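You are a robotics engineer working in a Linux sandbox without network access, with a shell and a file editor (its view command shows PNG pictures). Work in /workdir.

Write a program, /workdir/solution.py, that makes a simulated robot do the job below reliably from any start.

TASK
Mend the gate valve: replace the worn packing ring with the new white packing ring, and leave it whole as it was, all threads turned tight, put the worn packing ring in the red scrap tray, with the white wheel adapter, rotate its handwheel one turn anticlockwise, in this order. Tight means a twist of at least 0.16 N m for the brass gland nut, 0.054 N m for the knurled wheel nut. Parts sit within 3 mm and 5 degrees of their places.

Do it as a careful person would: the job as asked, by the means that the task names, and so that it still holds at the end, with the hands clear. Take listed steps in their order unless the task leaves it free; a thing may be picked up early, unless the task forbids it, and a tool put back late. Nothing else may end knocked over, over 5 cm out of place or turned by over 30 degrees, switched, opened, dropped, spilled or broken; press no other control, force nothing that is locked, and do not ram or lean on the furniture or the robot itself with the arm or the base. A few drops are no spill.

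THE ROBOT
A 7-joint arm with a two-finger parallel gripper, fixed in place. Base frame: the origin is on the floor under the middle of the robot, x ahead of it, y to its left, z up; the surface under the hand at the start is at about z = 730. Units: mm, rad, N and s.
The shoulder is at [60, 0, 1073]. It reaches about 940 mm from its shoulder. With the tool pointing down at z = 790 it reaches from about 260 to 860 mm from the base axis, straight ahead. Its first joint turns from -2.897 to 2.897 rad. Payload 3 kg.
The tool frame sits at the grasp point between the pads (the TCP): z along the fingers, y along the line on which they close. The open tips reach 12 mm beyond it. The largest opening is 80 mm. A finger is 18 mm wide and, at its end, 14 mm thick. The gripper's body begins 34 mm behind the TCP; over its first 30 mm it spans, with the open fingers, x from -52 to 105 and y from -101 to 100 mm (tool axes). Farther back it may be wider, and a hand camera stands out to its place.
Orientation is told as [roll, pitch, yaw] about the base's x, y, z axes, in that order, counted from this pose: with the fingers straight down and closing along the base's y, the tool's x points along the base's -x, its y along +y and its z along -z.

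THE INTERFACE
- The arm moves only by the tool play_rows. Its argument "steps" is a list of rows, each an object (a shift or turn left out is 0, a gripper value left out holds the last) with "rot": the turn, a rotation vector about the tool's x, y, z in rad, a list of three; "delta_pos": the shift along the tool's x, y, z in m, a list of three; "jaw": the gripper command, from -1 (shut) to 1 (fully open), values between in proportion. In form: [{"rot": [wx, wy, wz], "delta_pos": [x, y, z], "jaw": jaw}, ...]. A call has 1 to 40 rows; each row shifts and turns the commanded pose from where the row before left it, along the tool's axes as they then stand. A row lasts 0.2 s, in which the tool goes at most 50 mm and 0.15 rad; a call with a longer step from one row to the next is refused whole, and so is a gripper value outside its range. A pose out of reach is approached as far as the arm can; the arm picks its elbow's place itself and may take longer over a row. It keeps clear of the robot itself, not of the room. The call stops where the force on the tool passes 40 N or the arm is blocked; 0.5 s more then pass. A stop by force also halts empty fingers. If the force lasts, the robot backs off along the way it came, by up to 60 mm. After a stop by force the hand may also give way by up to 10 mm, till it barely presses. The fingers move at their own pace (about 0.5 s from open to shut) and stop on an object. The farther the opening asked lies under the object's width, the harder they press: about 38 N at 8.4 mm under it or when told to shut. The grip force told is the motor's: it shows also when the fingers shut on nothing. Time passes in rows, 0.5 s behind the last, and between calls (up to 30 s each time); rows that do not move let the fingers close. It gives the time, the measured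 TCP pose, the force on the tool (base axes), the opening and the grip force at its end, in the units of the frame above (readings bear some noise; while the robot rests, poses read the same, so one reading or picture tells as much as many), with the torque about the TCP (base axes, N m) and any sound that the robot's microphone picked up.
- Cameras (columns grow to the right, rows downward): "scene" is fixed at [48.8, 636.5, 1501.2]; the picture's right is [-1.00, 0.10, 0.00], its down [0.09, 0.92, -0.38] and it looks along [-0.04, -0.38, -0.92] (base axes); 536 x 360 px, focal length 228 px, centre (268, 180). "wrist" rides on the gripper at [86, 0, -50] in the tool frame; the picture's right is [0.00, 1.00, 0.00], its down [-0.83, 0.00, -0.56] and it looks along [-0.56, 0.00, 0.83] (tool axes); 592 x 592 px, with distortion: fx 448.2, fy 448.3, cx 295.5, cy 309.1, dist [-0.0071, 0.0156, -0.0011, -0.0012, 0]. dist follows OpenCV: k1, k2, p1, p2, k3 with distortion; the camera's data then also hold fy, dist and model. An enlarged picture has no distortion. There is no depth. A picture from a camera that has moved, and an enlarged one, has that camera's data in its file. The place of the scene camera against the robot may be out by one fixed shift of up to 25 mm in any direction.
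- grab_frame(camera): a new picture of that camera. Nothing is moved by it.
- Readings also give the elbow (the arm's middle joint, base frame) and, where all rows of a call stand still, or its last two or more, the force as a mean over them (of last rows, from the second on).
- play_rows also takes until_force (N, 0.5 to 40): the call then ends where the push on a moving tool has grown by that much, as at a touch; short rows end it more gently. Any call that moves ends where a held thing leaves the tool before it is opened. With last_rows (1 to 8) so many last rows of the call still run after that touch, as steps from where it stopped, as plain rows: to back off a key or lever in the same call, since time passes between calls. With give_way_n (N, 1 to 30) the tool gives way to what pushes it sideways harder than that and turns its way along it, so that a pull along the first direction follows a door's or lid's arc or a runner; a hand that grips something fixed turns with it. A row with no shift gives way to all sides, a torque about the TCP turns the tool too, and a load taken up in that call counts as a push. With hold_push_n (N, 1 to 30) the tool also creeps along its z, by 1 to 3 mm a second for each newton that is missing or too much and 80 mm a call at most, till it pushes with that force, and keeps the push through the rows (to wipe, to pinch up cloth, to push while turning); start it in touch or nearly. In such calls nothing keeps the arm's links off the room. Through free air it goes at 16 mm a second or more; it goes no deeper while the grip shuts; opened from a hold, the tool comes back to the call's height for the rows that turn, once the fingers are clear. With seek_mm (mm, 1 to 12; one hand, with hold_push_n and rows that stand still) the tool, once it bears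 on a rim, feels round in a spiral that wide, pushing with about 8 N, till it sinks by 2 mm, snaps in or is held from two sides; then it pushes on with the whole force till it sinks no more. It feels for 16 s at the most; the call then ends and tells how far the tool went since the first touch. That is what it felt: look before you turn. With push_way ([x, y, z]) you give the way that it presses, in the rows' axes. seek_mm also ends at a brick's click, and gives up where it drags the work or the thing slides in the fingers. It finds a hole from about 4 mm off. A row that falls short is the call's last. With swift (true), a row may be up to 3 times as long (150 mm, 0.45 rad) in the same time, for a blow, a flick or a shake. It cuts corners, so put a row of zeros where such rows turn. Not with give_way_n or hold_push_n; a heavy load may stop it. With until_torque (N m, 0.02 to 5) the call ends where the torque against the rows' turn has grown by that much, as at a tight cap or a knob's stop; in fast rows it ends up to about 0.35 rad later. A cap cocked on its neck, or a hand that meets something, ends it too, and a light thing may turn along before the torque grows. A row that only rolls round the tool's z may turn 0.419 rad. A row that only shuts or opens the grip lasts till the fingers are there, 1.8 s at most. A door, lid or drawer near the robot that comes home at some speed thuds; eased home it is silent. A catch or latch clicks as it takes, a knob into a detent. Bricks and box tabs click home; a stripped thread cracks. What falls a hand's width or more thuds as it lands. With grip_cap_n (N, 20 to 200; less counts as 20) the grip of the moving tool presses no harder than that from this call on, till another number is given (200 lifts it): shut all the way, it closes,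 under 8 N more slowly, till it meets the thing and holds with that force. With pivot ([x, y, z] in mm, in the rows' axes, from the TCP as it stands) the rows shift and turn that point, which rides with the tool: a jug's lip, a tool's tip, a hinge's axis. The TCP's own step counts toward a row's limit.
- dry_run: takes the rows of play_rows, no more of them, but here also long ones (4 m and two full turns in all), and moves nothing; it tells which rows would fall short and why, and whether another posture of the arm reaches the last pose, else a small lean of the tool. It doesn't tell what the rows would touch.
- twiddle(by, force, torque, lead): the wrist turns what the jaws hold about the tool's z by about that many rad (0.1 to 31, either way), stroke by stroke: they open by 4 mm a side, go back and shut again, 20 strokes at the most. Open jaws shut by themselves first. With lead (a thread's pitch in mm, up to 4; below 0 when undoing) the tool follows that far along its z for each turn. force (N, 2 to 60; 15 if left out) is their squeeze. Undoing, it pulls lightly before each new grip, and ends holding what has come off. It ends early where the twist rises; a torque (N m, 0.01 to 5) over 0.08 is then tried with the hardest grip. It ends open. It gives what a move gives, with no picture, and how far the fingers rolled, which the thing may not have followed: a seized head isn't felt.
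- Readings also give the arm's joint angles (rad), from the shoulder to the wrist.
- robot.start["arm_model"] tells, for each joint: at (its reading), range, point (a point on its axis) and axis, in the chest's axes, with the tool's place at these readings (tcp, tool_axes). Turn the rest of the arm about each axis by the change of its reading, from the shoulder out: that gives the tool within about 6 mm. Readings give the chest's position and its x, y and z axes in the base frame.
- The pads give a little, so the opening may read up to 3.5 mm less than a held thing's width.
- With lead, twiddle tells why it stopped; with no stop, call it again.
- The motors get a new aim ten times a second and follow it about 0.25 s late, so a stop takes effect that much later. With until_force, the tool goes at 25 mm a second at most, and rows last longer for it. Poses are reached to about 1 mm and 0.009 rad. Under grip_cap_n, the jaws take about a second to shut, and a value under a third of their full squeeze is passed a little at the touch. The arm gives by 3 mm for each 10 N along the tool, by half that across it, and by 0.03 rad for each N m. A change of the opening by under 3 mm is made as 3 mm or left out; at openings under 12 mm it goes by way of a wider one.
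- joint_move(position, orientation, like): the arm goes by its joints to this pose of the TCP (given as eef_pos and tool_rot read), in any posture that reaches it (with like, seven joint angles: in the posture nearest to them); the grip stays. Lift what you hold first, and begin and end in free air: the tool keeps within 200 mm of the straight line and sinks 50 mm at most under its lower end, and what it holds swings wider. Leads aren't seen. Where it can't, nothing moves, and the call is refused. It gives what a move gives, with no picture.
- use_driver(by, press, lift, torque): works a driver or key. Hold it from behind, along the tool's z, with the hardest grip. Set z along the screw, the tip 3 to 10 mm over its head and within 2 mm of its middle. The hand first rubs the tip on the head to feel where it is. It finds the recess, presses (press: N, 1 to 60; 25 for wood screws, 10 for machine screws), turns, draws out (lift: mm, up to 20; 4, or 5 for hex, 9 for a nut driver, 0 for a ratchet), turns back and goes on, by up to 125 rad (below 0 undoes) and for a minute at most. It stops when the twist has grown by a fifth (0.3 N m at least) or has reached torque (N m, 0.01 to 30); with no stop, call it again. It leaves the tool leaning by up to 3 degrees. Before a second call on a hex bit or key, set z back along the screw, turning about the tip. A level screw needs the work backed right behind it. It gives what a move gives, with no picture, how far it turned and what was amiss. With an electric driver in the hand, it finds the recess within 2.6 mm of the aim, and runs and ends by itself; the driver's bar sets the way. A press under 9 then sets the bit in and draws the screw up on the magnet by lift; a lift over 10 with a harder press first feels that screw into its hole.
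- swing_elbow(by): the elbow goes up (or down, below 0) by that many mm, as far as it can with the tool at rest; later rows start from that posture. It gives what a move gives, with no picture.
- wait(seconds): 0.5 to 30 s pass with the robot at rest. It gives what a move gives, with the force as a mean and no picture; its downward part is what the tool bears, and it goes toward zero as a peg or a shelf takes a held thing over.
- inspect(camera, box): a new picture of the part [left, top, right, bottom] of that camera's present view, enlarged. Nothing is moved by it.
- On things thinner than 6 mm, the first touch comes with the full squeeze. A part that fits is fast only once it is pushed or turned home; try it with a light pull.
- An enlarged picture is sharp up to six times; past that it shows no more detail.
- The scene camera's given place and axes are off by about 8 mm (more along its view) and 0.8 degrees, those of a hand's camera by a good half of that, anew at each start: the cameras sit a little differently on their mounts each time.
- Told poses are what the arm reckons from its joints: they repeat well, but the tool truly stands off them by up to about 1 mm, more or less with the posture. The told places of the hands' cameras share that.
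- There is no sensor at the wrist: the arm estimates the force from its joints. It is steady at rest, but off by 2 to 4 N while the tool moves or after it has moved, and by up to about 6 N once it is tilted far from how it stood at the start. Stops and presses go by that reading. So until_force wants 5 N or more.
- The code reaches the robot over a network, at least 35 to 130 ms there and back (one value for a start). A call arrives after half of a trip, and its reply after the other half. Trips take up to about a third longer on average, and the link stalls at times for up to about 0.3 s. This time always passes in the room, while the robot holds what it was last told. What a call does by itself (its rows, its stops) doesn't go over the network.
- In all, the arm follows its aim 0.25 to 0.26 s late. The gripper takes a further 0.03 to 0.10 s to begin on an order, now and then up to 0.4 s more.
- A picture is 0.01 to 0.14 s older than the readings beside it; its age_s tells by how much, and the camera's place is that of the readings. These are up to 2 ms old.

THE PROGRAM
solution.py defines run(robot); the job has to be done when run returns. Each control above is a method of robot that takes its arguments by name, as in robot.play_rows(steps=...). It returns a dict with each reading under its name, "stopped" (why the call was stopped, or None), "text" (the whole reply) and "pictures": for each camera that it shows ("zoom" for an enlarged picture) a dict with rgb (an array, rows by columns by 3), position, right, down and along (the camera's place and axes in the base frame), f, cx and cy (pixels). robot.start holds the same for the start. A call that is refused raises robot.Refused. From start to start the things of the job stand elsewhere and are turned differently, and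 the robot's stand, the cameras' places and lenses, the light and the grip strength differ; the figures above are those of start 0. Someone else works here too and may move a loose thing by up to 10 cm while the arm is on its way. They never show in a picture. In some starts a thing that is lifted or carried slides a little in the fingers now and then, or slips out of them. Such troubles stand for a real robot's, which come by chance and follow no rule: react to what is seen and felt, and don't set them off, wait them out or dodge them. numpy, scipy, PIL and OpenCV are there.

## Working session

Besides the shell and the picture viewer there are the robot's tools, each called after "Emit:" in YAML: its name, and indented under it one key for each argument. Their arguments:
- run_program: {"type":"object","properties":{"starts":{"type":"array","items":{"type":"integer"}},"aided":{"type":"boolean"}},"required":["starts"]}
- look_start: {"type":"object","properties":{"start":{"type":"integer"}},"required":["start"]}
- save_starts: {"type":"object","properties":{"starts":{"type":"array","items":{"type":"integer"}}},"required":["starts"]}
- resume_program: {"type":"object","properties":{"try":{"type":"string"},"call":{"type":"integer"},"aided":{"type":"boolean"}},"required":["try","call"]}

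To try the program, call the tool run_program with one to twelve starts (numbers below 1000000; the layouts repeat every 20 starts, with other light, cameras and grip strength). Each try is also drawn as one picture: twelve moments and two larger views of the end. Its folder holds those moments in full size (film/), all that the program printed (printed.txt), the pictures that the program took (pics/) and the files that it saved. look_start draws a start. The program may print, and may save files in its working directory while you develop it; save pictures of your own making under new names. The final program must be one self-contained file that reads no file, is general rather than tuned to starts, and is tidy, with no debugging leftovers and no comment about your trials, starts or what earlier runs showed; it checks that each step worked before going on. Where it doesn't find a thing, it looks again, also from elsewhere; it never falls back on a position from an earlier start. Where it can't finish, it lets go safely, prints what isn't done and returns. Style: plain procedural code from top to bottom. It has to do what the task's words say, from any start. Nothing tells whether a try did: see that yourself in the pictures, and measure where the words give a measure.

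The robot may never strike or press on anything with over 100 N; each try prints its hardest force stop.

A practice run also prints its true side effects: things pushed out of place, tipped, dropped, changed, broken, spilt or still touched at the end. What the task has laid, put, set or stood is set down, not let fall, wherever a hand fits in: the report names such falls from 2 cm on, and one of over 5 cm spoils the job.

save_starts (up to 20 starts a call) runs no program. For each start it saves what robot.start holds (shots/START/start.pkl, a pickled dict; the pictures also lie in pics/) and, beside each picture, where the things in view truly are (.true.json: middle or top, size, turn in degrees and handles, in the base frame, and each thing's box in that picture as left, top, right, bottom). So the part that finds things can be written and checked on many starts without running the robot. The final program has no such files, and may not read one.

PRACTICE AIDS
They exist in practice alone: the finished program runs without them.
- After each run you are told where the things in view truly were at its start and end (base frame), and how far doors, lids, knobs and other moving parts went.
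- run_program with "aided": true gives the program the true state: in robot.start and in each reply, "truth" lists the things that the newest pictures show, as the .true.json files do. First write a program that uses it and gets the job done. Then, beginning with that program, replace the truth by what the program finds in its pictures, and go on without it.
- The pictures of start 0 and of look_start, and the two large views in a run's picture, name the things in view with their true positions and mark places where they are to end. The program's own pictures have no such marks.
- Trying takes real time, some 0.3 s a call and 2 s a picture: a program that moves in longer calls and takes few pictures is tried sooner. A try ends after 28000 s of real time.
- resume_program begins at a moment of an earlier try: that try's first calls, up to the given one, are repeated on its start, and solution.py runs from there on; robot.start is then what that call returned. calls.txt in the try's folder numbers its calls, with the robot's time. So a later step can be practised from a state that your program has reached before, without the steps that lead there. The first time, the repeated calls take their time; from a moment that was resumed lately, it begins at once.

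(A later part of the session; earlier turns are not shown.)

Emit:
run_program:
  starts: [0,3,12,5]
  aided: true

```text
start 0: the program ran to its end; ended at 72 s after 82 calls; force stops 0; side effects: none; picture: runs/016_start0/film.png
truly, at the start (base frame, mm): brass gland nut middle [364.0, 407.0, 824.0], turned -45.0 degrees; red practice handwheel middle [364.0, 407.0, 855.0], turned -45.0 degrees; knurled wheel nut middle [364.0, 407.0, 866.0], turned -45.0 degrees; red scrap tray top [324.0, 624.0, 734.0], turned 4.0 degrees; white wheel adapter middle [579.0, 438.0, 760.0], turned 123.0 degrees; brass valve stem middle [364.0, 407.0, 839.0], turned to -0.0 degrees (shut 0.0, open 1440.0); red scrap tray middle [324.0, 624.0, 743.0], turned 4.0 degrees
truly, at the end (base frame, mm): brass gland nut middle [364.0, 407.0, 824.0], turned -45.0 degrees; red practice handwheel middle [364.0, 407.0, 855.0], turned -45.0 degrees; knurled wheel nut middle [364.0, 407.0, 866.0], turned -45.0 degrees; red scrap tray top [324.0, 624.0, 734.0], turned 4.0 degrees; white wheel adapter middle [579.0, 438.0, 760.0], turned 123.0 degrees; brass valve stem middle [364.0, 407.0, 839.0], turned to -0.0 degrees (shut 0.0, open 1440.0); red scrap tray middle [324.0, 624.0, 743.0], turned 4.0 degrees; leaflet middle [579.0, 699.0, 863.0], turned -52.0 degrees
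truly, parts that move: brass valve stem turns from 0 (shut) to 1440 (open) degrees: -0 at the start, -0 to -0 on the way, -0 at the end
rest [364.4, 406.7, 894.8] [0.002, 0.003, 0.935] [1.072, 0.169, -0.141, 2.368, 0.045, 0.609, -0.04]
(0, 0, -20) 5 [0.2 0.1 0.5] [-0.002  0.002 -0.005]
(0, 0, 20) 5 [-0.1  0.3  0.1] [-0.002  0.002 -0.005]
(0, 0, -20) 20 [0.  0.4 0.3] [-0.002  0.002 -0.006]
(0, 0, 20) 20 [ 0.   0.4 -0.1] [-0.002  0.002 -0.005]
(0, 0, 0) 3 [-0.1  0.4 -0.2] [-0.002  0.002 -0.005]
(0.3, 0, 0) 1 [-0.4  0.4 -0.2] [-0.002  0.002 -0.005]
(0.3, 0, 0) 1 [-0.7  0.4 -0.2] [-0.002  0.002 -0.005]
(0.3, 0, 0) 1 [0.1 0.4 0. ] [-0.002  0.    -0.006]
(-0.3, 0, 0) 1 [0.4 0.2 0.1] [-0.002  0.002 -0.005]
(-0.3, 0, 0) 1 [0.7 0.2 0. ] [-0.002  0.002 -0.005]
(-0.3, 0, 0) 1 [ 0.1  0.9 -0.1] [-0.002  0.002 -0.005]
(0, 0.3, 0) 1 [ 0.2  0.6 -0.1] [-0.002  0.002 -0.005]
(0, 0.3, 0) 1 [ 0.2  0.3 -0.1] [-0.002  0.002 -0.005]
(0, 0.3, 0) 1 [ 0.2 -0.  -0.1] [-0.002  0.002 -0.005]
(0, -0.3, 0) 1 [ 0.2  0.3 -0.1] [-0.002  0.002 -0.005]
(0, -0.3, 0) 1 [ 0.2  0.6 -0.1] [-0.002  0.002 -0.005]
(0, -0.3, 0) 1 [ 0.2  0.9 -0.1] [-0.002  0.002 -0.005]
(0, 0, -0.3) 1 [0.2 0.9 0.2] [-0.002  0.002 -0.005]
(0, 0, -0.3) 1 [0.2 0.9 0.5] [-0.002  0.002 -0.005]
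(0, 0, 0.3) 1 [0.2 0.9 0.2] [-0.002  0.002 -0.005]
(0, 0, 0.3) 1 [ 0.2  0.9 -0.1] [-0.002  0.002 -0.005]
(0, 0, -100) 3 [-0.   0.3  0.6] [-0.002  0.    -0.007]
(0, 0, 100) 3 [-0.1  0.7  0. ] [-0.002  0.002 -0.007]
(0, 0, 0) 5 [-0.   0.3  0.3] [-0.002  0.002 -0.005]
(0, 0, 0) 10 [-0.   0.3  0.3] [-0.002  0.002 -0.005]

start 3: the program ran to its end; ended at 75 s after 82 calls; force stops 0; side effects: none; picture: runs/016_start3/film.png
truly, at the start (base frame, mm): white packing ring middle [465.0, 250.0, 748.0], turned -90.0 degrees; brass gland nut middle [445.0, -20.0, 824.0], turned -90.0 degrees; red practice handwheel middle [445.0, -20.0, 855.0], turned -90.0 degrees; knurled wheel nut middle [445.0, -20.0, 866.0], turned -90.0 degrees; red scrap tray top [617.0, 48.0, 734.0], turned 130.0 degrees; white wheel adapter middle [583.0, -197.0, 760.0], turned -97.0 degrees; brass valve stem middle [445.0, -20.0, 839.0], turned to -0.0 degrees (shut 0.0, open 1440.0); red scrap tray middle [617.0, 48.0, 743.0], turned 130.0 degrees; leaflet middle [816.0, -53.0, 863.0], turned -90.0 degrees
truly, at the end (base frame, mm): white packing ring middle [465.0, 250.0, 748.0], turned -90.0 degrees; brass gland nut middle [445.0, -20.0, 824.0], turned -90.0 degrees; red practice handwheel middle [445.0, -20.0, 855.0], turned -90.0 degrees; knurled wheel nut middle [445.0, -20.0, 866.0], turned -90.0 degrees; red scrap tray top [617.0, 48.0, 734.0], turned 130.0 degrees; white wheel adapter middle [583.0, -197.0, 760.0], turned -97.0 degrees; brass valve stem middle [445.0, -20.0, 839.0], turned to -0.0 degrees (shut 0.0, open 1440.0); red scrap tray middle [617.0, 48.0, 743.0], turned 130.0 degrees; leaflet middle [816.0, -53.0, 863.0], turned -90.0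 degrees
truly, parts that move: brass valve stem turns from 0 (shut) to 1440 (open) degrees: -0 at the start, -0 to -0 on the way, -0 at the end
rest [445.0, -20.2, 895.3] [0.0, 0.0, -0.051] [-0.058, -0.138, 0.005, 2.77, 0.0, 0.508, -0.002]
(0, 0, -20) 5 [0.2 0.2 0.3] [-0.    -0.002 -0.001]
(0, 0, 20) 5 [-0.4  0.1  0.6] [-0.    -0.002 -0.001]
(0, 0, -20) 20 [0.3 0.2 0.6] [-0.    -0.002 -0.001]
(0, 0, 20) 20 [-0.5  0.2  0.2] [-0.    -0.002 -0.001]
(0, 0, 0) 3 [-0.6  0.2  0.1] [-0.    -0.002 -0.001]
(0.3, 0, 0) 1 [-0.9  0.2  0.1] [-0.    -0.002 -0.001]
(0.3, 0, 0) 1 [-0.3  1.1  0. ] [-0.    -0.002 -0.001]
(0.3, 0, 0) 1 [0.3 0.1 0.1] [-0.    -0.002 -0.003]
(-0.3, 0, 0) 1 [0.1 0.6 0.2] [-0.    -0.002 -0.001]
(-0.3, 0, 0) 1 [0.5 0.6 0.2] [-0.    -0.002 -0.001]
(-0.3, 0, 0) 1 [-0.2 -0.1  0.3] [-0.    -0.002 -0.003]
(0, 0.3, 0) 1 [0.  0.6 0.4] [-0.    -0.002 -0.001]
(0, 0.3, 0) 1 [-0.1  0.1  0.4] [-0.    -0.002 -0.001]
(0, 0.3, 0) 1 [-0.1 -0.2  0.4] [-0.    -0.002 -0.001]
(0, -0.3, 0) 1 [-0.1  0.1  0.4] [-0.    -0.002 -0.001]
(0, -0.3, 0) 1 [-0.1  0.4  0.4] [-0.    -0.002 -0.001]
(0, -0.3, 0) 1 [-0.1  0.7  0.4] [-0.    -0.002 -0.001]
(0, 0, -0.3) 1 [-0.1  0.7  0.7] [-0.    -0.002 -0.001]
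(0, 0, -0.3) 1 [-0.1  0.7  1. ] [-0.    -0.002 -0.001]
(0, 0, 0.3) 1 [-0.1  0.7  0.7] [-0.    -0.002 -0.001]
(0, 0, 0.3) 1 [-0.1  0.7  0.4] [-0.    -0.002 -0.001]
(0, 0, -100) 3 [ 0.4 -0.   0.9] [-0.    -0.004 -0.001]
(0, 0, 100) 3 [-0.7  0.4  0.4] [ 0.     0.    -0.001]
(0, 0, 0) 5 [-0.4  0.4  0.3] [-0.    -0.002 -0.001]
(0, 0, 0) 10 [-0.4  0.4  0.4] [-0.    -0.002 -0.001]

start 12: the program ran to its end; ended at 73 s after 82 calls; force stops 0; side effects: none; picture: runs/016_start12/film.png
truly, at the start (base frame, mm): white packing ring middle [116.0, 753.0, 748.0], turned -45.0 degrees; brass gland nut middle [293.0, 548.0, 824.0], turned -45.0 degrees; red practice handwheel middle [293.0, 548.0, 855.0], turned -45.0 degrees; knurled wheel nut middle [293.0, 548.0, 866.0], turned -45.0 degrees; red scrap tray top [356.0, 655.0, 734.0], turned 52.0 degrees; white wheel adapter middle [474.0, 516.0, 760.0], turned 101.0 degrees
truly, at the end (base frame, mm): white packing ring middle [116.0, 753.0, 748.0], turned -45.0 degrees; brass gland nut middle [293.0, 548.0, 824.0], turned -45.0 degrees; red practice handwheel middle [293.0, 548.0, 855.0], turned -45.0 degrees; knurled wheel nut middle [293.0, 548.0, 866.0], turned -45.0 degrees; red scrap tray top [356.0, 655.0, 734.0], turned 52.0 degrees; white wheel adapter middle [474.0, 516.0, 760.0], turned 101.0 degrees; brass valve stem middle [293.0, 548.0, 839.0], turned to -0.0 degrees (shut 0.0, open 1440.0); red scrap tray middle [356.0, 655.0, 743.0], turned 52.0 degrees; leaflet middle [478.0, 840.0, 863.0], turned -54.0 degrees
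truly, parts that move: brass valve stem turns from 0 (shut) to 1440 (open) degrees: -0 at the start, -0 to -0 on the way, -0 at the end
rest [293.6, 548.4, 895.3] [-0.002, -0.004, 1.162] [1.086, 0.377, 0.086, 2.047, -0.049, 0.716, 0.038]
(0, 0, -20) 5 [0.2 0.1 0.1] [ 0.002 -0.005  0.005]
(0, 0, 20) 5 [-0.2 -0.2  0.7] [ 0.002 -0.004  0.005]
(0, 0, -20) 20 [-0.3 -0.1  0.5] [ 0.002 -0.005  0.005]
(0, 0, 20) 20 [-0.6  0.1 -0.1] [ 0.002 -0.004  0.005]
(0, 0, 0) 3 [-0.2 -0.   0.9] [ 0.002 -0.004  0.005]
(0.3, 0, 0) 1 [ 0.4 -0.2  0.9] [ 0.002 -0.005  0.005]
(0.3, 0, 0) 1 [-0.  -0.1  0.9] [ 0.002 -0.005  0.005]
(0.3, 0, 0) 1 [-0.3 -0.1  1. ] [ 0.002 -0.004  0.005]
(-0.3, 0, 0) 1 [-0.  -0.1  0.9] [ 0.002 -0.005  0.005]
(-0.3, 0, 0) 1 [ 0.3 -0.1  0.9] [ 0.002 -0.005  0.005]
(-0.3, 0, 0) 1 [ 0.6 -0.1  0.9] [ 0.002 -0.005  0.005]
(0, 0.3, 0) 1 [-0.7  0.1  1.2] [ 0.002 -0.004  0.005]
(0, 0.3, 0) 1 [-0.6 -0.2  1.1] [ 0.002 -0.005  0.005]
(0, 0.3, 0) 1 [-0.2  0.3  0.9] [ 0.002 -0.005  0.005]
(0, -0.3, 0) 1 [-0.2  0.6  0.9] [ 0.002 -0.005  0.005]
(0, -0.3, 0) 1 [-0.4 -0.2  0.7] [ 0.002 -0.005  0.005]
(0, -0.3, 0) 1 [-0.4  0.1  0.8] [ 0.002 -0.004  0.005]
(0, 0, -0.3) 1 [-0.5  0.1  0.2] [ 0.002 -0.005  0.005]
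(0, 0, -0.3) 1 [-0.5  0.1  0.6] [ 0.002 -0.005  0.005]
(0, 0, 0.3) 1 [-0.5  0.1  0.3] [ 0.002 -0.005  0.005]
(0, 0, 0.3) 1 [-0.5  0.1  0. ] [ 0.002 -0.005  0.005]
(0, 0, -100) 3 [ 0.5 -0.3  0.9] [ 0.002 -0.005  0.006]
(0, 0, 100) 3 [-0.4 -0.   0.1] [ 0.002 -0.005  0.006]
(0, 0, 0) 5 [-0.  -0.1  0.3] [ 0.001 -0.005  0.005]
(0, 0, 0) 10 [-0.  -0.1  0.3] [ 0.001 -0.005  0.005]

start 5: the program ran to its end; ended at 75 s after 82 calls; force stops 0; side effects: none; picture: runs/016_start5/film.png
truly, at the start (base frame, mm): brass gland nut middle [329.0, 442.0, 824.0], turned -45.0 degrees; red practice handwheel middle [329.0, 442.0, 855.0], turned -45.0 degrees; knurled wheel nut middle [329.0, 442.0, 866.0], turned -45.0 degrees; red scrap tray top [347.0, 653.0, 734.0], turned 100.0 degrees; white wheel adapter middle [584.0, 386.0, 760.0], turned -98.0 degrees; brass valve stem middle [329.0, 442.0, 839.0], turned to -0.0 degrees (shut 0.0, open 1440.0); red scrap tray middle [347.0, 653.0, 743.0], turned 100.0 degrees
truly, at the end (base frame, mm): brass gland nut middle [329.0, 442.0, 824.0], turned -45.0 degrees; red practice handwheel middle [329.0, 442.0, 855.0], turned -45.0 degrees; knurled wheel nut middle [329.0, 442.0, 866.0], turned -45.0 degrees; red scrap tray top [347.0, 653.0, 734.0], turned 100.0 degrees; white wheel adapter middle [584.0, 386.0, 760.0], turned -98.0 degrees; brass valve stem middle [329.0, 442.0, 839.0], turned to -0.0 degrees (shut 0.0, open 1440.0); red scrap tray middle [347.0, 653.0, 743.0], turned 100.0 degrees; leaflet middle [574.0, 723.0, 863.0], turned -48.0 degrees
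truly, parts that move: brass valve stem turns from 0 (shut) to 1440 (open) degrees: -0 at the start, -0 to -0 on the way, -0 at the end
rest [329.1, 441.6, 895.6] [0.0, 0.001, 1.03] [1.063, 0.187, -0.038, 2.337, 0.012, 0.62, -0.016]
(0, 0, -20) 5 [ 0.3 -0.3  0.9] [ 0.     0.    -0.006]
(0, 0, 20) 5 [ 0.3 -0.2  0.9] [ 0.     0.001 -0.006]
(0, 0, -20) 20 [ 0.  -0.4  0.9] [ 0.     0.    -0.006]
(0, 0, 20) 20 [-0.1 -0.4  0.9] [ 0.     0.    -0.006]
(0, 0, 0) 3 [-0.2 -0.3  0.7] [ 0.     0.    -0.006]
(0.3, 0, 0) 1 [0.3 0.4 0.8] [-0.001  0.    -0.007]
(0.3, 0, 0) 1 [-0.   0.4  0.7] [ 0.     0.    -0.006]
(0.3, 0, 0) 1 [-0.3  0.4  0.7] [ 0.     0.    -0.006]
(-0.3, 0, 0) 1 [-0.   0.4  0.7] [ 0.     0.    -0.006]
(-0.3, 0, 0) 1 [0.3 0.4 0.7] [ 0.     0.    -0.006]
(-0.3, 0, 0) 1 [0.6 0.4 0.7] [ 0.     0.    -0.006]
(0, 0.3, 0) 1 [0.6 0.1 0.7] [ 0.     0.    -0.006]
(0, 0.3, 0) 1 [ 0.6 -0.2  0.7] [ 0.     0.    -0.006]
(0, 0.3, 0) 1 [0.  0.1 0.6] [ 0.     0.    -0.007]
(0, -0.3, 0) 1 [0.1 0.3 0.6] [ 0.     0.    -0.005]
(0, -0.3, 0) 1 [ 0.4 -0.1  0.7] [ 0.     0.    -0.007]
(0, -0.3, 0) 1 [0.4 0.2 0.6] [ 0.     0.    -0.006]
(0, 0, -0.3) 1 [0.4 0.2 1. ] [ 0.     0.    -0.006]
(0, 0, -0.3) 1 [0.4 0.2 1.2] [ 0.     0.    -0.006]
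(0, 0, 0.3) 1 [0.4 0.2 0.9] [ 0.     0.    -0.006]
(0, 0, 0.3) 1 [0.4 0.2 0.6] [ 0.     0.    -0.006]
(0, 0, -100) 3 [0.4 0.1 0.4] [ 0.     0.    -0.008]
(0, 0, 100) 3 [0.5 0.  1.1] [-0.002  0.    -0.006]
(0, 0, 0) 5 [0.5 0.1 0.9] [ 0.     0.    -0.006]
(0, 0, 0) 10 [0.5 0.1 1. ] [ 0.     0.    -0.006]
```

```bash
cd /workdir; ls runs runs/016_start0
```

```text
runs:
002_start1
003_start3
004_start3
005_start3
006_start3
007_start3
008_start3
009_start3
010_start3
011_start3
012_start3
013_start3
014_start3
015_start3
016_start0
016_start12
016_start3
016_start5

runs/016_start0:
calls.txt
film
film.png
log.pkl
pics
printed.txt
solution.py
```

```bash
cd /workdir; python3 - <<'E'
import pickle,numpy as np,cv2
from scipy.spatial.transform import Rotation as Rot
R0=np.diag([-1.,1.,-1.])
rows=[]
for s in (0,3,12,5):
    log=pickle.load(open(f'runs/016_start{s}/log.pkl','rb'))
    o=[]
    for tag,r,c,V in log:
        Rc=np.c_[c['right'],c['down'],c['along']]; Rt=Rot.from_euler('xyz',r['tool_rot']).as_matrix()@R0
        M=Rt.T@Rc; o.append(np.r_[Rt.T@(c['position']-r['eef_pos']),np.degrees(np.arctan2(-M[0,2],M[2,2])),np.degrees(M[1,2]),np.degrees(M[0,0])])
    o=np.array(o); print(s,o.mean(0).round(2),o.std(0).round(2))
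    rows.append(np.hstack([cv2.resize(log[i][2]['rgb'][...,::-1],(300,300),interpolation=cv2.INTER_AREA) for i in (4,5,7,8,11,17)]))
cv2.imwrite('tmp/a.png',np.vstack(rows))
E
```

```text
0 [ 8.592e+01 -1.000e-02 -4.985e+01  3.420e+01  4.000e-02  5.000e-02] [0.28 0.35 0.17 0.04 0.04 0.03]
3 [ 8.599e+01  1.900e-01 -4.960e+01  3.422e+01  1.000e-02  3.000e-02] [0.39 0.4  0.27 0.04 0.04 0.05]
12 [ 8.591e+01 -3.300e-01 -4.977e+01  3.423e+01 -2.000e-02 -2.000e-02] [0.41 0.33 0.21 0.02 0.06 0.06]
5 [ 8.604e+01  1.800e-01 -4.977e+01  3.416e+01  1.000e-02  3.000e-02] [0.32 0.41 0.19 0.06 0.05 0.05]
```

View /workdir/tmp/a.png

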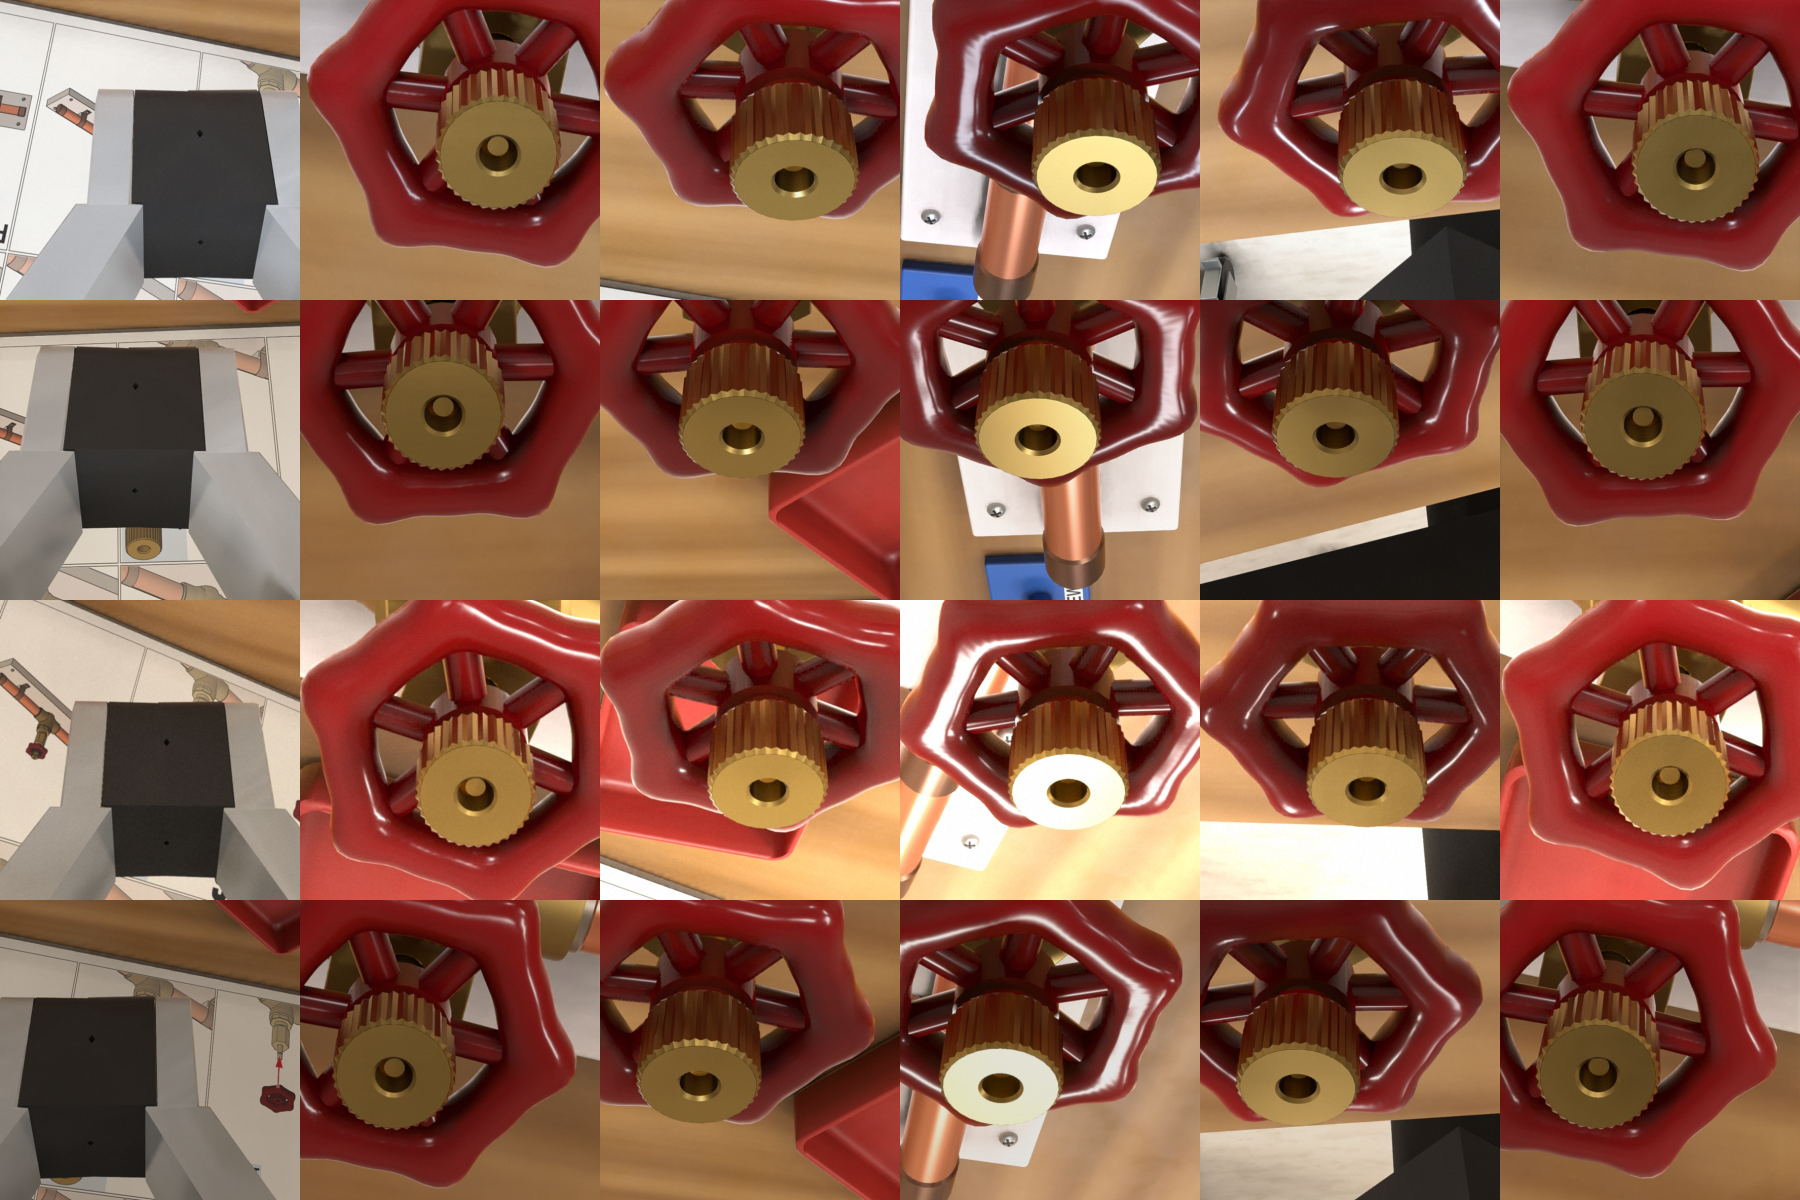

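View /workdir/runs/016_start12/film.png

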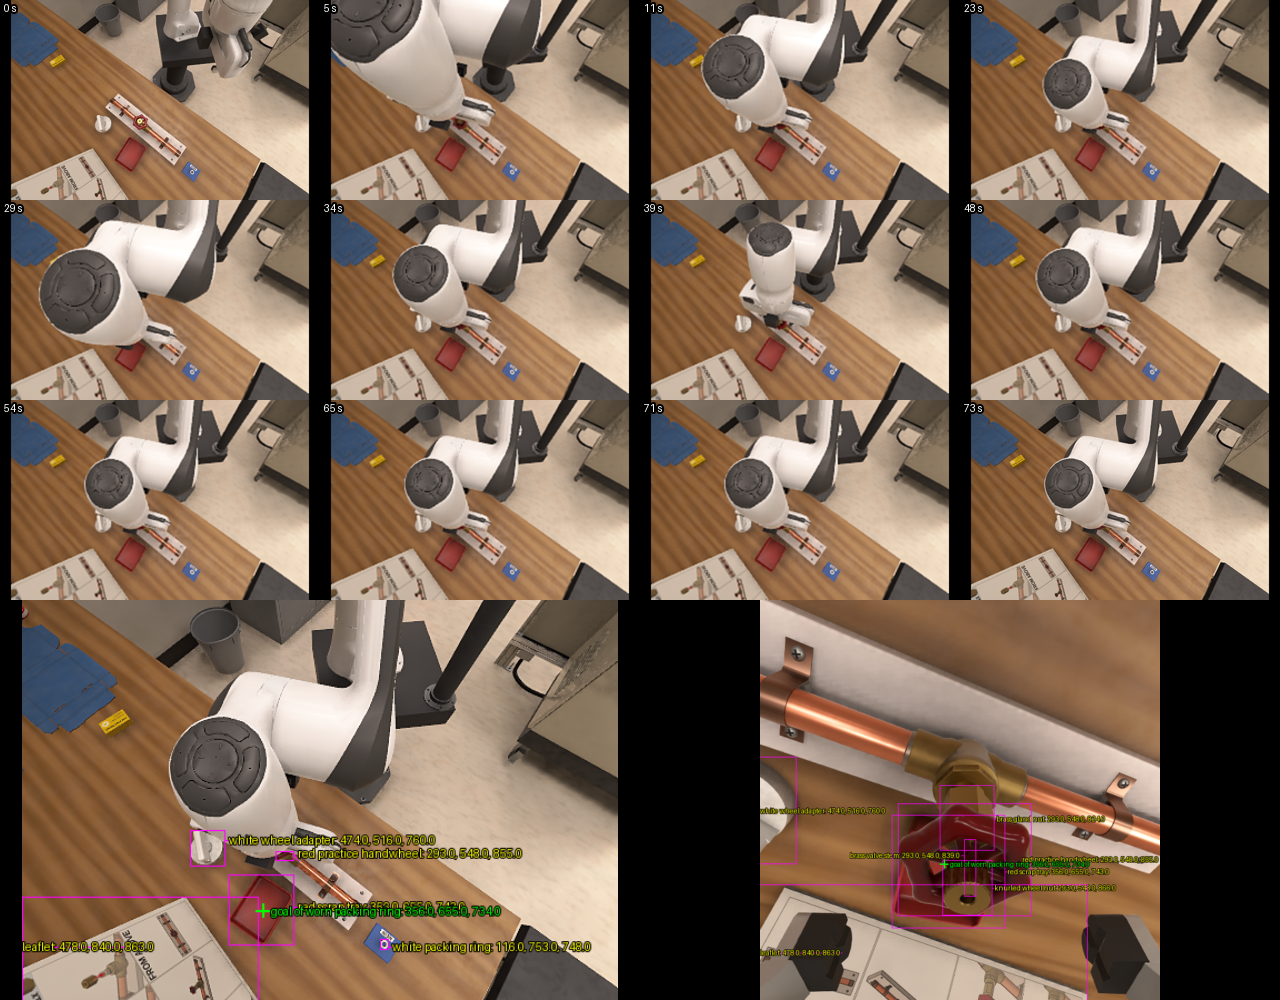

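```bash
cd /workdir; cat > tmp/vis0.py <<'E'
import numpy as np, cv2, pickle, json
from scipy.spatial.transform import Rotation as Rot
from scipy.optimize import least_squares
from scipy.ndimage import map_coordinates
R0=np.diag([-1.,1.,-1.])
def mkcam(c,mount=np.zeros(6)):
    R=np.c_[c['right'],c['down'],c['along']]; u,_,v=np.linalg.svd(R); R=u@v
    return dict(pos=np.array(c['position'])+R@mount[:3],R=R@Rot.from_rotvec(mount[3:6]).as_matrix(),f=c['f'],c=np.array([c['cx'],c['cy']]),rgb=c['rgb'])
def project(cam,P):
    q=(P-cam['pos'])@cam['R']; return q[...,:2]/q[...,2:]*cam['f']+cam['c']
def circle(r,z,n=48,a0=0,a1=2*np.pi):
    a=a0+(np.arange(n)+.5)/n*(a1-a0)
    return np.c_[r*np.cos(a),r*np.sin(a),np.full(n,z),-np.sin(a),np.cos(a),np.zeros(n)]
def field(rgb,sigma,floor=1.0):
    g=cv2.GaussianBlur(np.sqrt(rgb.astype(np.float32)+10)*16,(0,0),sigma)
    gx=cv2.Sobel(g,cv2.CV_32F,1,0)/8*sigma; gy=cv2.Sobel(g,cv2.CV_32F,0,1)/8*sigma
    xx,yy,xy=(gx*gx).mean(2),(gy*gy).mean(2),(gx*gy).mean(2)
    m=xx+yy+floor**2
    return np.dstack([(xx-yy)/m,2*xy/m])
def edges(cam,P,T,reach,sigma=1.0):
    uv=project(cam,P); t=project(cam,P+.01*T)-uv; t/=np.linalg.norm(t,axis=1,keepdims=True); n=np.c_[t[:,1],-t[:,0]]
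    g=cv2.GaussianBlur(cam['rgb'].astype(np.float32),(0,0),sigma)
    s=np.arange(-reach-1,reach+1.01,.25); q=(uv[:,None]+s[None,:,None]*n[:,None]).astype(np.float32)
    prof=sum(cv2.remap(g,(q+k*t[:,None].astype(np.float32)),None,cv2.INTER_CUBIC) for k in(-2,-1,0,1,2))/5
    d=np.linalg.norm(prof[:,4:]-prof[:,:-4],axis=2); s=s[2:-2]
    k=d.argmax(1); ok=(k>0)&(k<len(s)-1); k=np.clip(k,1,len(s)-2); i=np.arange(len(k))
    a,b,c=d[i,k-1],d[i,k],d[i,k+1]; off=s[k]+.25*np.clip(.5*(a-c)/(a-2*b+c-1e-6),-1,1)
    return uv+off[:,None]*n,n,ok&(b>1.5),b
E
cat > tmp/cal1.py <<'E'
import sys; sys.path.insert(0,'tmp')
from vis0 import *
out={}
for s in (0,3,12,5):
    log=pickle.load(open(f'runs/016_start{s}/log.pkl','rb')); obs=[];tiles=[]
    for tag,r,c,V in log:
        if tag!='nut': continue
        cam=mkcam(c); M=np.r_[circle(8.3,0),circle(3.1,0,32)]
        px=cam['f']/np.linalg.norm(cam['pos']-[*V,873]); F=field(cam['rgb'],max(1,.2*px))
        best=(-1,)
        for dz in(-6,-3,0,3,6):
            g=np.mgrid[-14:14:.25,-14:14:.25].reshape(2,-1).T; C=np.c_[g+V,np.full(len(g),873+dz)]
            uv=project(cam,C[:,None]+M[:,:3]); t=project(cam,C[len(C)//2+56]+M[:,:3]+.01*M[:,3:])-project(cam,C[len(C)//2+56]+M[:,:3]); a=2*np.arctan2(t[:,1],t[:,0])
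            f=cv2.remap(F,uv.astype(np.float32),None,cv2.INTER_LINEAR); sc=-(f[...,0]*np.cos(a)+f[...,1]*np.sin(a)).mean(1)
            if sc.max()>best[0]: best=(sc.max(),C[sc.argmax()])
        p=np.r_[best[1],8.3,3.1]
        mod=lambda p:np.r_[circle(p[3],0),circle(p[4],0,32)]
        for reach in(.35,.25,.2):
            m=mod(p); e,n,ok,b=edges(cam,m[:,:3]+p[:3],m[:,3:],reach*px)
            res=lambda q:(((project(cam,mod(np.r_[q[:3],8.3,q[3]])[:,:3]+q[:3])-e)*n).sum(1))[ok]
            q=least_squares(res,np.r_[p[:3],p[4]],loss='cauchy',f_scale=.5).x; p=np.r_[q[:3],8.3,q[3]]
        print(s,round(best[0],2),np.round(p-[*V,873,0,0],2),ok.mean().round(2),np.median(abs(res(q))).round(2),round(px,1))
        obs.append((r,c,project(cam,p[:3]),np.linalg.norm(p[:3]-cam['pos']),V))
        im=cam['rgb'][...,::-1].copy()
        for u in project(cam,mod(p)[:,:3]+p[:3]): cv2.circle(im,tuple(np.round(u*16).astype(int)),16,(0,255,0),-1,cv2.LINE_AA,4)
        u=project(cam,p[:3]).astype(int); tiles.append(cv2.getRectSubPix(im,(280,280),(int(u[0]),int(u[1]))))
    out[s]=obs
    if s==5: cv2.imwrite('tmp/a.png',np.vstack([np.hstack(tiles[i*5:i*5+5]) for i in range(3)]))
pickle.dump(out,open('tmp/obs.pkl','wb'))
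E
python3 tmp/cal1.py | awk 'NR<=15 || NR>45'
```

```text
0 0.76 [-7.08  1.92  2.23  8.3   3.28] 0.89 0.16 13.4
0 0.76 [-10.31  -3.66  10.64   8.3    2.62] 0.94 0.68 13.6
0 0.76 [-6.56  1.36  2.88  8.3   3.27] 0.98 0.2 13.2
0 0.97 [-0.4  -7.01  3.29  8.3   3.25] 0.99 0.13 13.1
0 0.93 [-0.92 -7.36  3.3   8.3   3.26] 1.0 0.15 13.3
0 0.93 [ 6.98 -3.45  2.96  8.3   3.27] 0.95 0.17 13.5
0 0.87 [ 6.71 -3.23  2.8   8.3   3.27] 0.96 0.19 13.1
0 0.75 [-6.49  1.44  2.88  8.3   3.27] 0.96 0.2 13.2
0 0.76 [1.21 7.85 3.91 8.3  3.25] 0.98 0.24 13.1
0 0.74 [-3.04 13.98 11.64  8.3   2.6 ] 0.94 0.59 13.2
0 0.74 [-6.65  1.76  3.26  8.3   3.27] 0.96 0.22 13.0
0 0.66 [-6.74  0.59  4.37  8.3   3.25] 0.94 0.39 12.4
0 0.69 [-6.69  1.36  5.32  8.3   3.23] 0.94 0.26 13.3
0 0.7 [-7.08  0.95  2.11  8.3   3.27] 0.99 0.29 13.5
0 0.74 [-6.71  1.33  3.09  8.3   3.27] 0.96 0.23 13.1
5 0.72 [ 6.73 -4.31  2.22  8.3   3.19] 0.85 0.78 13.4
5 0.75 [ 3.02 -8.76  8.4   8.3   2.62] 0.94 0.68 13.6
5 0.74 [ 6.07 -3.46  1.05  8.3   3.26] 0.96 0.41 13.2
5 0.94 [3.12 7.16 1.24 8.3  3.24] 0.99 0.25 13.2
5 0.96 [2.92 7.66 1.03 8.3  3.25] 1.0 0.14 13.4
5 0.86 [-6.61  5.93  0.62  8.3   3.28] 0.94 0.23 13.5
5 0.91 [-6.04  5.63  0.87  8.3   3.27] 0.96 0.27 13.1
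5 0.72 [ 6.19 -3.63  1.41  8.3   3.26] 0.94 0.37 13.1
5 0.72 [-4.69 -6.3   1.68  8.3   3.25] 0.98 0.3 13.0
5 0.72 [-9.24 -1.11 10.35  8.3   2.56] 0.91 0.68 13.2
5 0.72 [ 7.13 -2.62 -0.25  8.3   3.28] 0.98 0.34 13.0
5 0.71 [ 6.43 -2.39 -0.38  8.3   3.29] 0.96 0.27 12.4
5 0.68 [ 6.28 -3.84  2.31  8.3   3.24] 0.9 0.14 13.3
5 0.66 [ 5.98 -3.87  1.32  8.3   3.25] 0.98 0.37 13.5
5 0.74 [ 6.01 -3.65  1.22  8.3   3.26] 0.95 0.39 13.2
```

View /workdir/tmp/a.png

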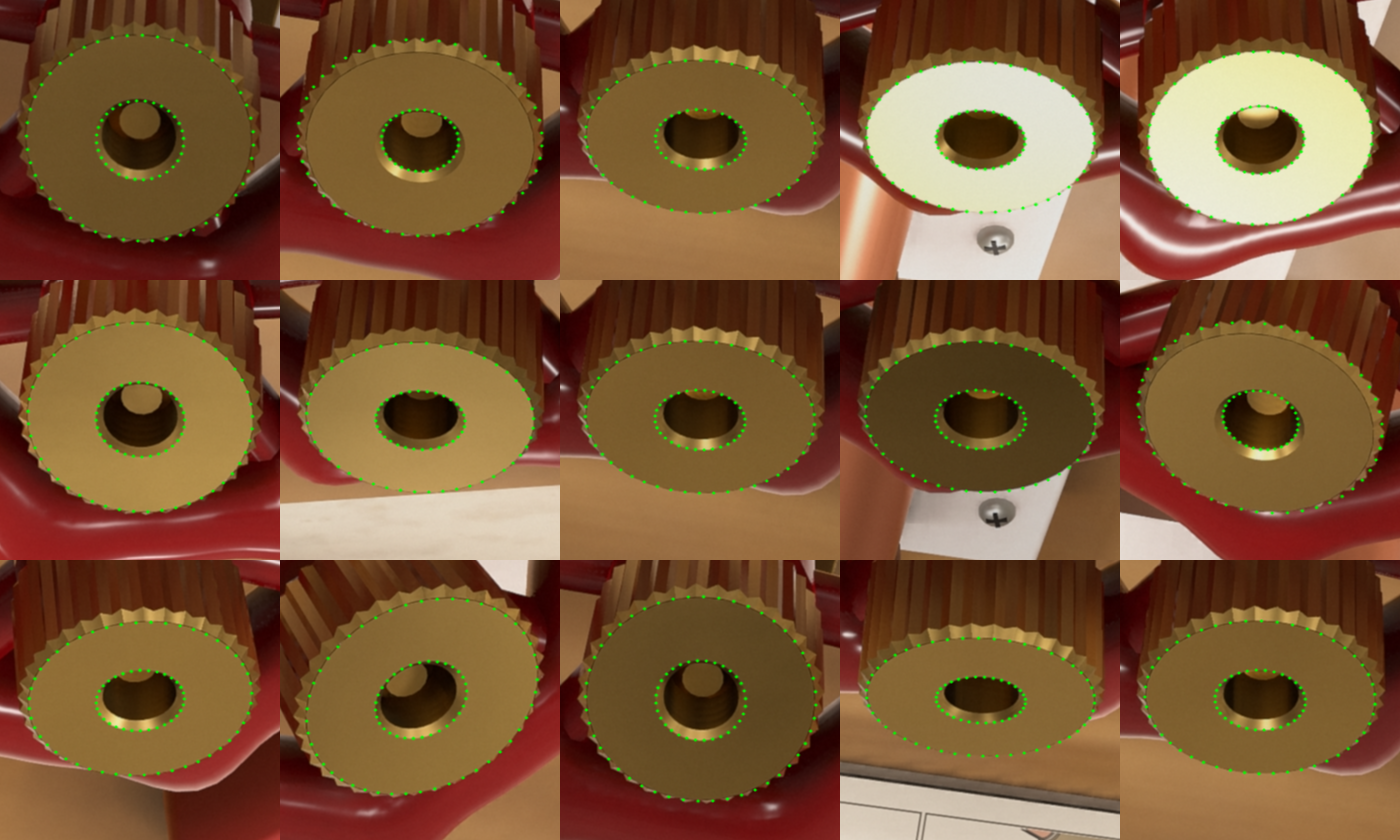

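```bash
cd /workdir; sed -i 's/M=np.r_\[circle(8.3,0),circle(3.1,0,32)\]/az=np.arctan2(*(V-cam["pos"][:2])[::-1]); M=np.r_[circle(8.3,0),circle(3.27,0,32),circle(2.67,-.6,16,az-1.6,az+1.6)]/; s/max(1,.2\*px)/max(1,.13*px)/; s/(-6,-3,0,3,6)/(-4,-2,0,2,4,6)/' tmp/cal1.py; python3 tmp/cal1.py | awk '$NF>0 && ($(NF-1)>0.45)'; cat > tmp/cal2.py <<'E'
import sys; sys.path.insert(0,'tmp')
from vis0 import *
np.set_printoptions(precision=2,suppress=True,linewidth=200)
O=pickle.load(open('tmp/obs.pkl','rb'))
a=np.radians(34.2); CR=np.c_[[0,1,0],[-np.cos(a),0,-np.sin(a)],[-np.sin(a),0,np.cos(a)]]
for s,obs in O.items():
  for mode in('cam','eef','camf','cam_notilt'):
    ob=obs if mode!='cam_notilt' else obs[:12]+obs[14:]
    def res(x,full=False):
        o=[]
        for r,c,uv,d,V in ob:
            c=dict(c)
            if mode=='eef':
                Rt=np.c_[c['right'],c['down'],c['along']]@CR.T; c['position']=np.array(r['eef_pos'])+Rt@[86,0,-49.8]
            cam=mkcam(c,np.r_[x[:3],x[3:6]/100]); P=np.r_[V,873]+x[6:9]; D=np.linalg.norm(P-cam['pos'])
            if mode=='camf':
                cam['f']*=1+x[10]/100
            o.append(np.r_[(project(cam,P)-uv)*D/cam['f'],(D-d*(1+x[9]/100))*0.2])
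        o=np.array(o)
        return o if full else np.r_[o.ravel(),x[:3]/50,x[3:6]/10,x[9:]/20]
    x=least_squares(res,np.zeros(11),loss='soft_l1',f_scale=.3).x; o=res(x,1)
    print(s,mode,'dt(tool)',CR@x[:3],'dr',x[3:6],'V',x[6:9],'scale,f',x[9:],'rms',o.std(0))
    if mode=='cam': print(o[:,:2].T)
E
python3 tmp/cal2.py
```

```text
12 0.78 [5.47 2.16 1.02 8.3  3.23] 0.94 0.51 13.2
0 cam dt(tool) [-3.73 -5.83  1.7 ] dr [ 0.1  -0.63 -0.37] V [0.55 0.28 1.46] scale,f [-0.2  0. ] rms [0.13 0.12 0.12]
[[ 0.05 -0.06  0.06 -0.02 -0.09  0.22  0.07  0.06 -0.16 -0.29  0.2   0.03  0.01 -0.05 -0.09]
 [ 0.11  0.16  0.17 -0.07 -0.05 -0.09  0.03  0.07 -0.31  0.04 -0.12  0.04 -0.05 -0.03  0.04]]
0 eef dt(tool) [-3.67 -5.98  2.43] dr [ 0.09 -0.55 -0.33] V [ 0.48 -0.2   0.87] scale,f [-0.38  0.  ] rms [0.09 0.1  0.12]
0 camf dt(tool) [-3.93 -5.81  2.03] dr [ 0.1  -0.65 -0.36] V [0.55 0.27 1.43] scale,f [-0.45 -0.33] rms [0.12 0.12 0.11]
0 cam_notilt dt(tool) [-3.72 -5.82 -1.86] dr [ 0.09 -0.64 -0.37] V [0.55 0.27 5.01] scale,f [-0.26  0.  ] rms [0.13 0.12 0.1 ]
3 cam dt(tool) [-6.4   1.75 -1.15] dr [-0.76 -0.05 -0.11] V [0.43 0.95 0.19] scale,f [-0.52  0.  ] rms [0.17 0.11 0.12]
[[ 0.27  0.1   0.04  0.03 -0.11 -0.2   0.15 -0.07  0.13 -0.33  0.21 -0.1   0.02 -0.27  0.04]
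 [ 0.04  0.11  0.08 -0.18 -0.13  0.15 -0.07 -0.03  0.18 -0.09  0.1   0.   -0.12 -0.1   0.05]]
3 eef dt(tool) [-6.51  1.75 -1.33] dr [-0.61 -0.07 -0.27] V [0.04 0.45 0.58] scale,f [-0.61  0.  ] rms [0.15 0.09 0.1 ]
3 camf dt(tool) [-6.33  1.75 -1.31] dr [-0.74 -0.05 -0.1 ] V [0.43 0.95 0.21] scale,f [-0.41  0.15] rms [0.17 0.11 0.12]
3 cam_notilt dt(tool) [-6.37  1.82  0.69] dr [-0.76 -0.1  -0.11] V [ 0.41  0.94 -1.69] scale,f [-0.56  0.  ] rms [0.16 0.11 0.06]
12 cam dt(tool) [ 2.16 -1.71 -1.83] dr [ 1.72 -0.63  0.05] V [ 0.61  0.49 -0.07] scale,f [0.07 0.  ] rms [0.27 0.17 0.16]
[[-0.29 -0.12  0.11 -0.04  0.14  0.75 -0.32 -0.05  0.05 -0.35  0.35 -0.05 -0.03  0.17  0.02]
 [ 0.29 -0.28 -0.05 -0.14  0.15 -0.35  0.07 -0.03  0.09 -0.11 -0.14  0.17  0.13  0.16 -0.07]]
12 eef dt(tool) [ 3.48 -1.91 -1.67] dr [ 1.09 -0.66 -0.41] V [ 0.06  0.14 -0.15] scale,f [0.56 0.  ] rms [0.13 0.1  0.17]
12 camf dt(tool) [ 1.85 -1.7  -1.43] dr [ 1.76 -0.64  0.04] V [ 0.61  0.49 -0.09] scale,f [-0.26 -0.42] rms [0.26 0.18 0.16]
12 cam_notilt dt(tool) [ 2.24 -1.76  2.88] dr [ 1.69 -0.6   0.04] V [ 0.61  0.51 -4.78] scale,f [0.01 0.  ] rms [0.28 0.17 0.15]
5 cam dt(tool) [0.38 6.69 1.18] dr [0.18 1.   0.22] V [-0.63  0.1  -0.27] scale,f [-0.13  0.  ] rms [0.1  0.15 0.22]
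[[ 0.06  0.08 -0.12  0.29 -0.1  -0.06 -0.01  0.1  -0.04 -0.01 -0.09  0.03  0.08 -0.05 -0.06]
 [ 0.14  0.31  0.1  -0.09 -0.16 -0.03  0.1  -0.08  0.01 -0.19  0.16 -0.21 -0.09 -0.07  0.13]]
5 eef dt(tool) [0.82 6.68 0.44] dr [0.12 0.93 0.24] V [-0.16 -0.2   0.36] scale,f [0.1 0. ] rms [0.1  0.11 0.23]
5 camf dt(tool) [0.29 6.69 1.31] dr [0.19 1.   0.22] V [-0.63  0.1  -0.27] scale,f [-0.23 -0.12] rms [0.1  0.15 0.21]
5 cam_notilt dt(tool) [ 0.38  6.69 -3.13] dr [0.18 1.   0.22] V [-0.63  0.1   4.04] scale,f [-0.23  0.  ] rms [0.1  0.15 0.21]
```

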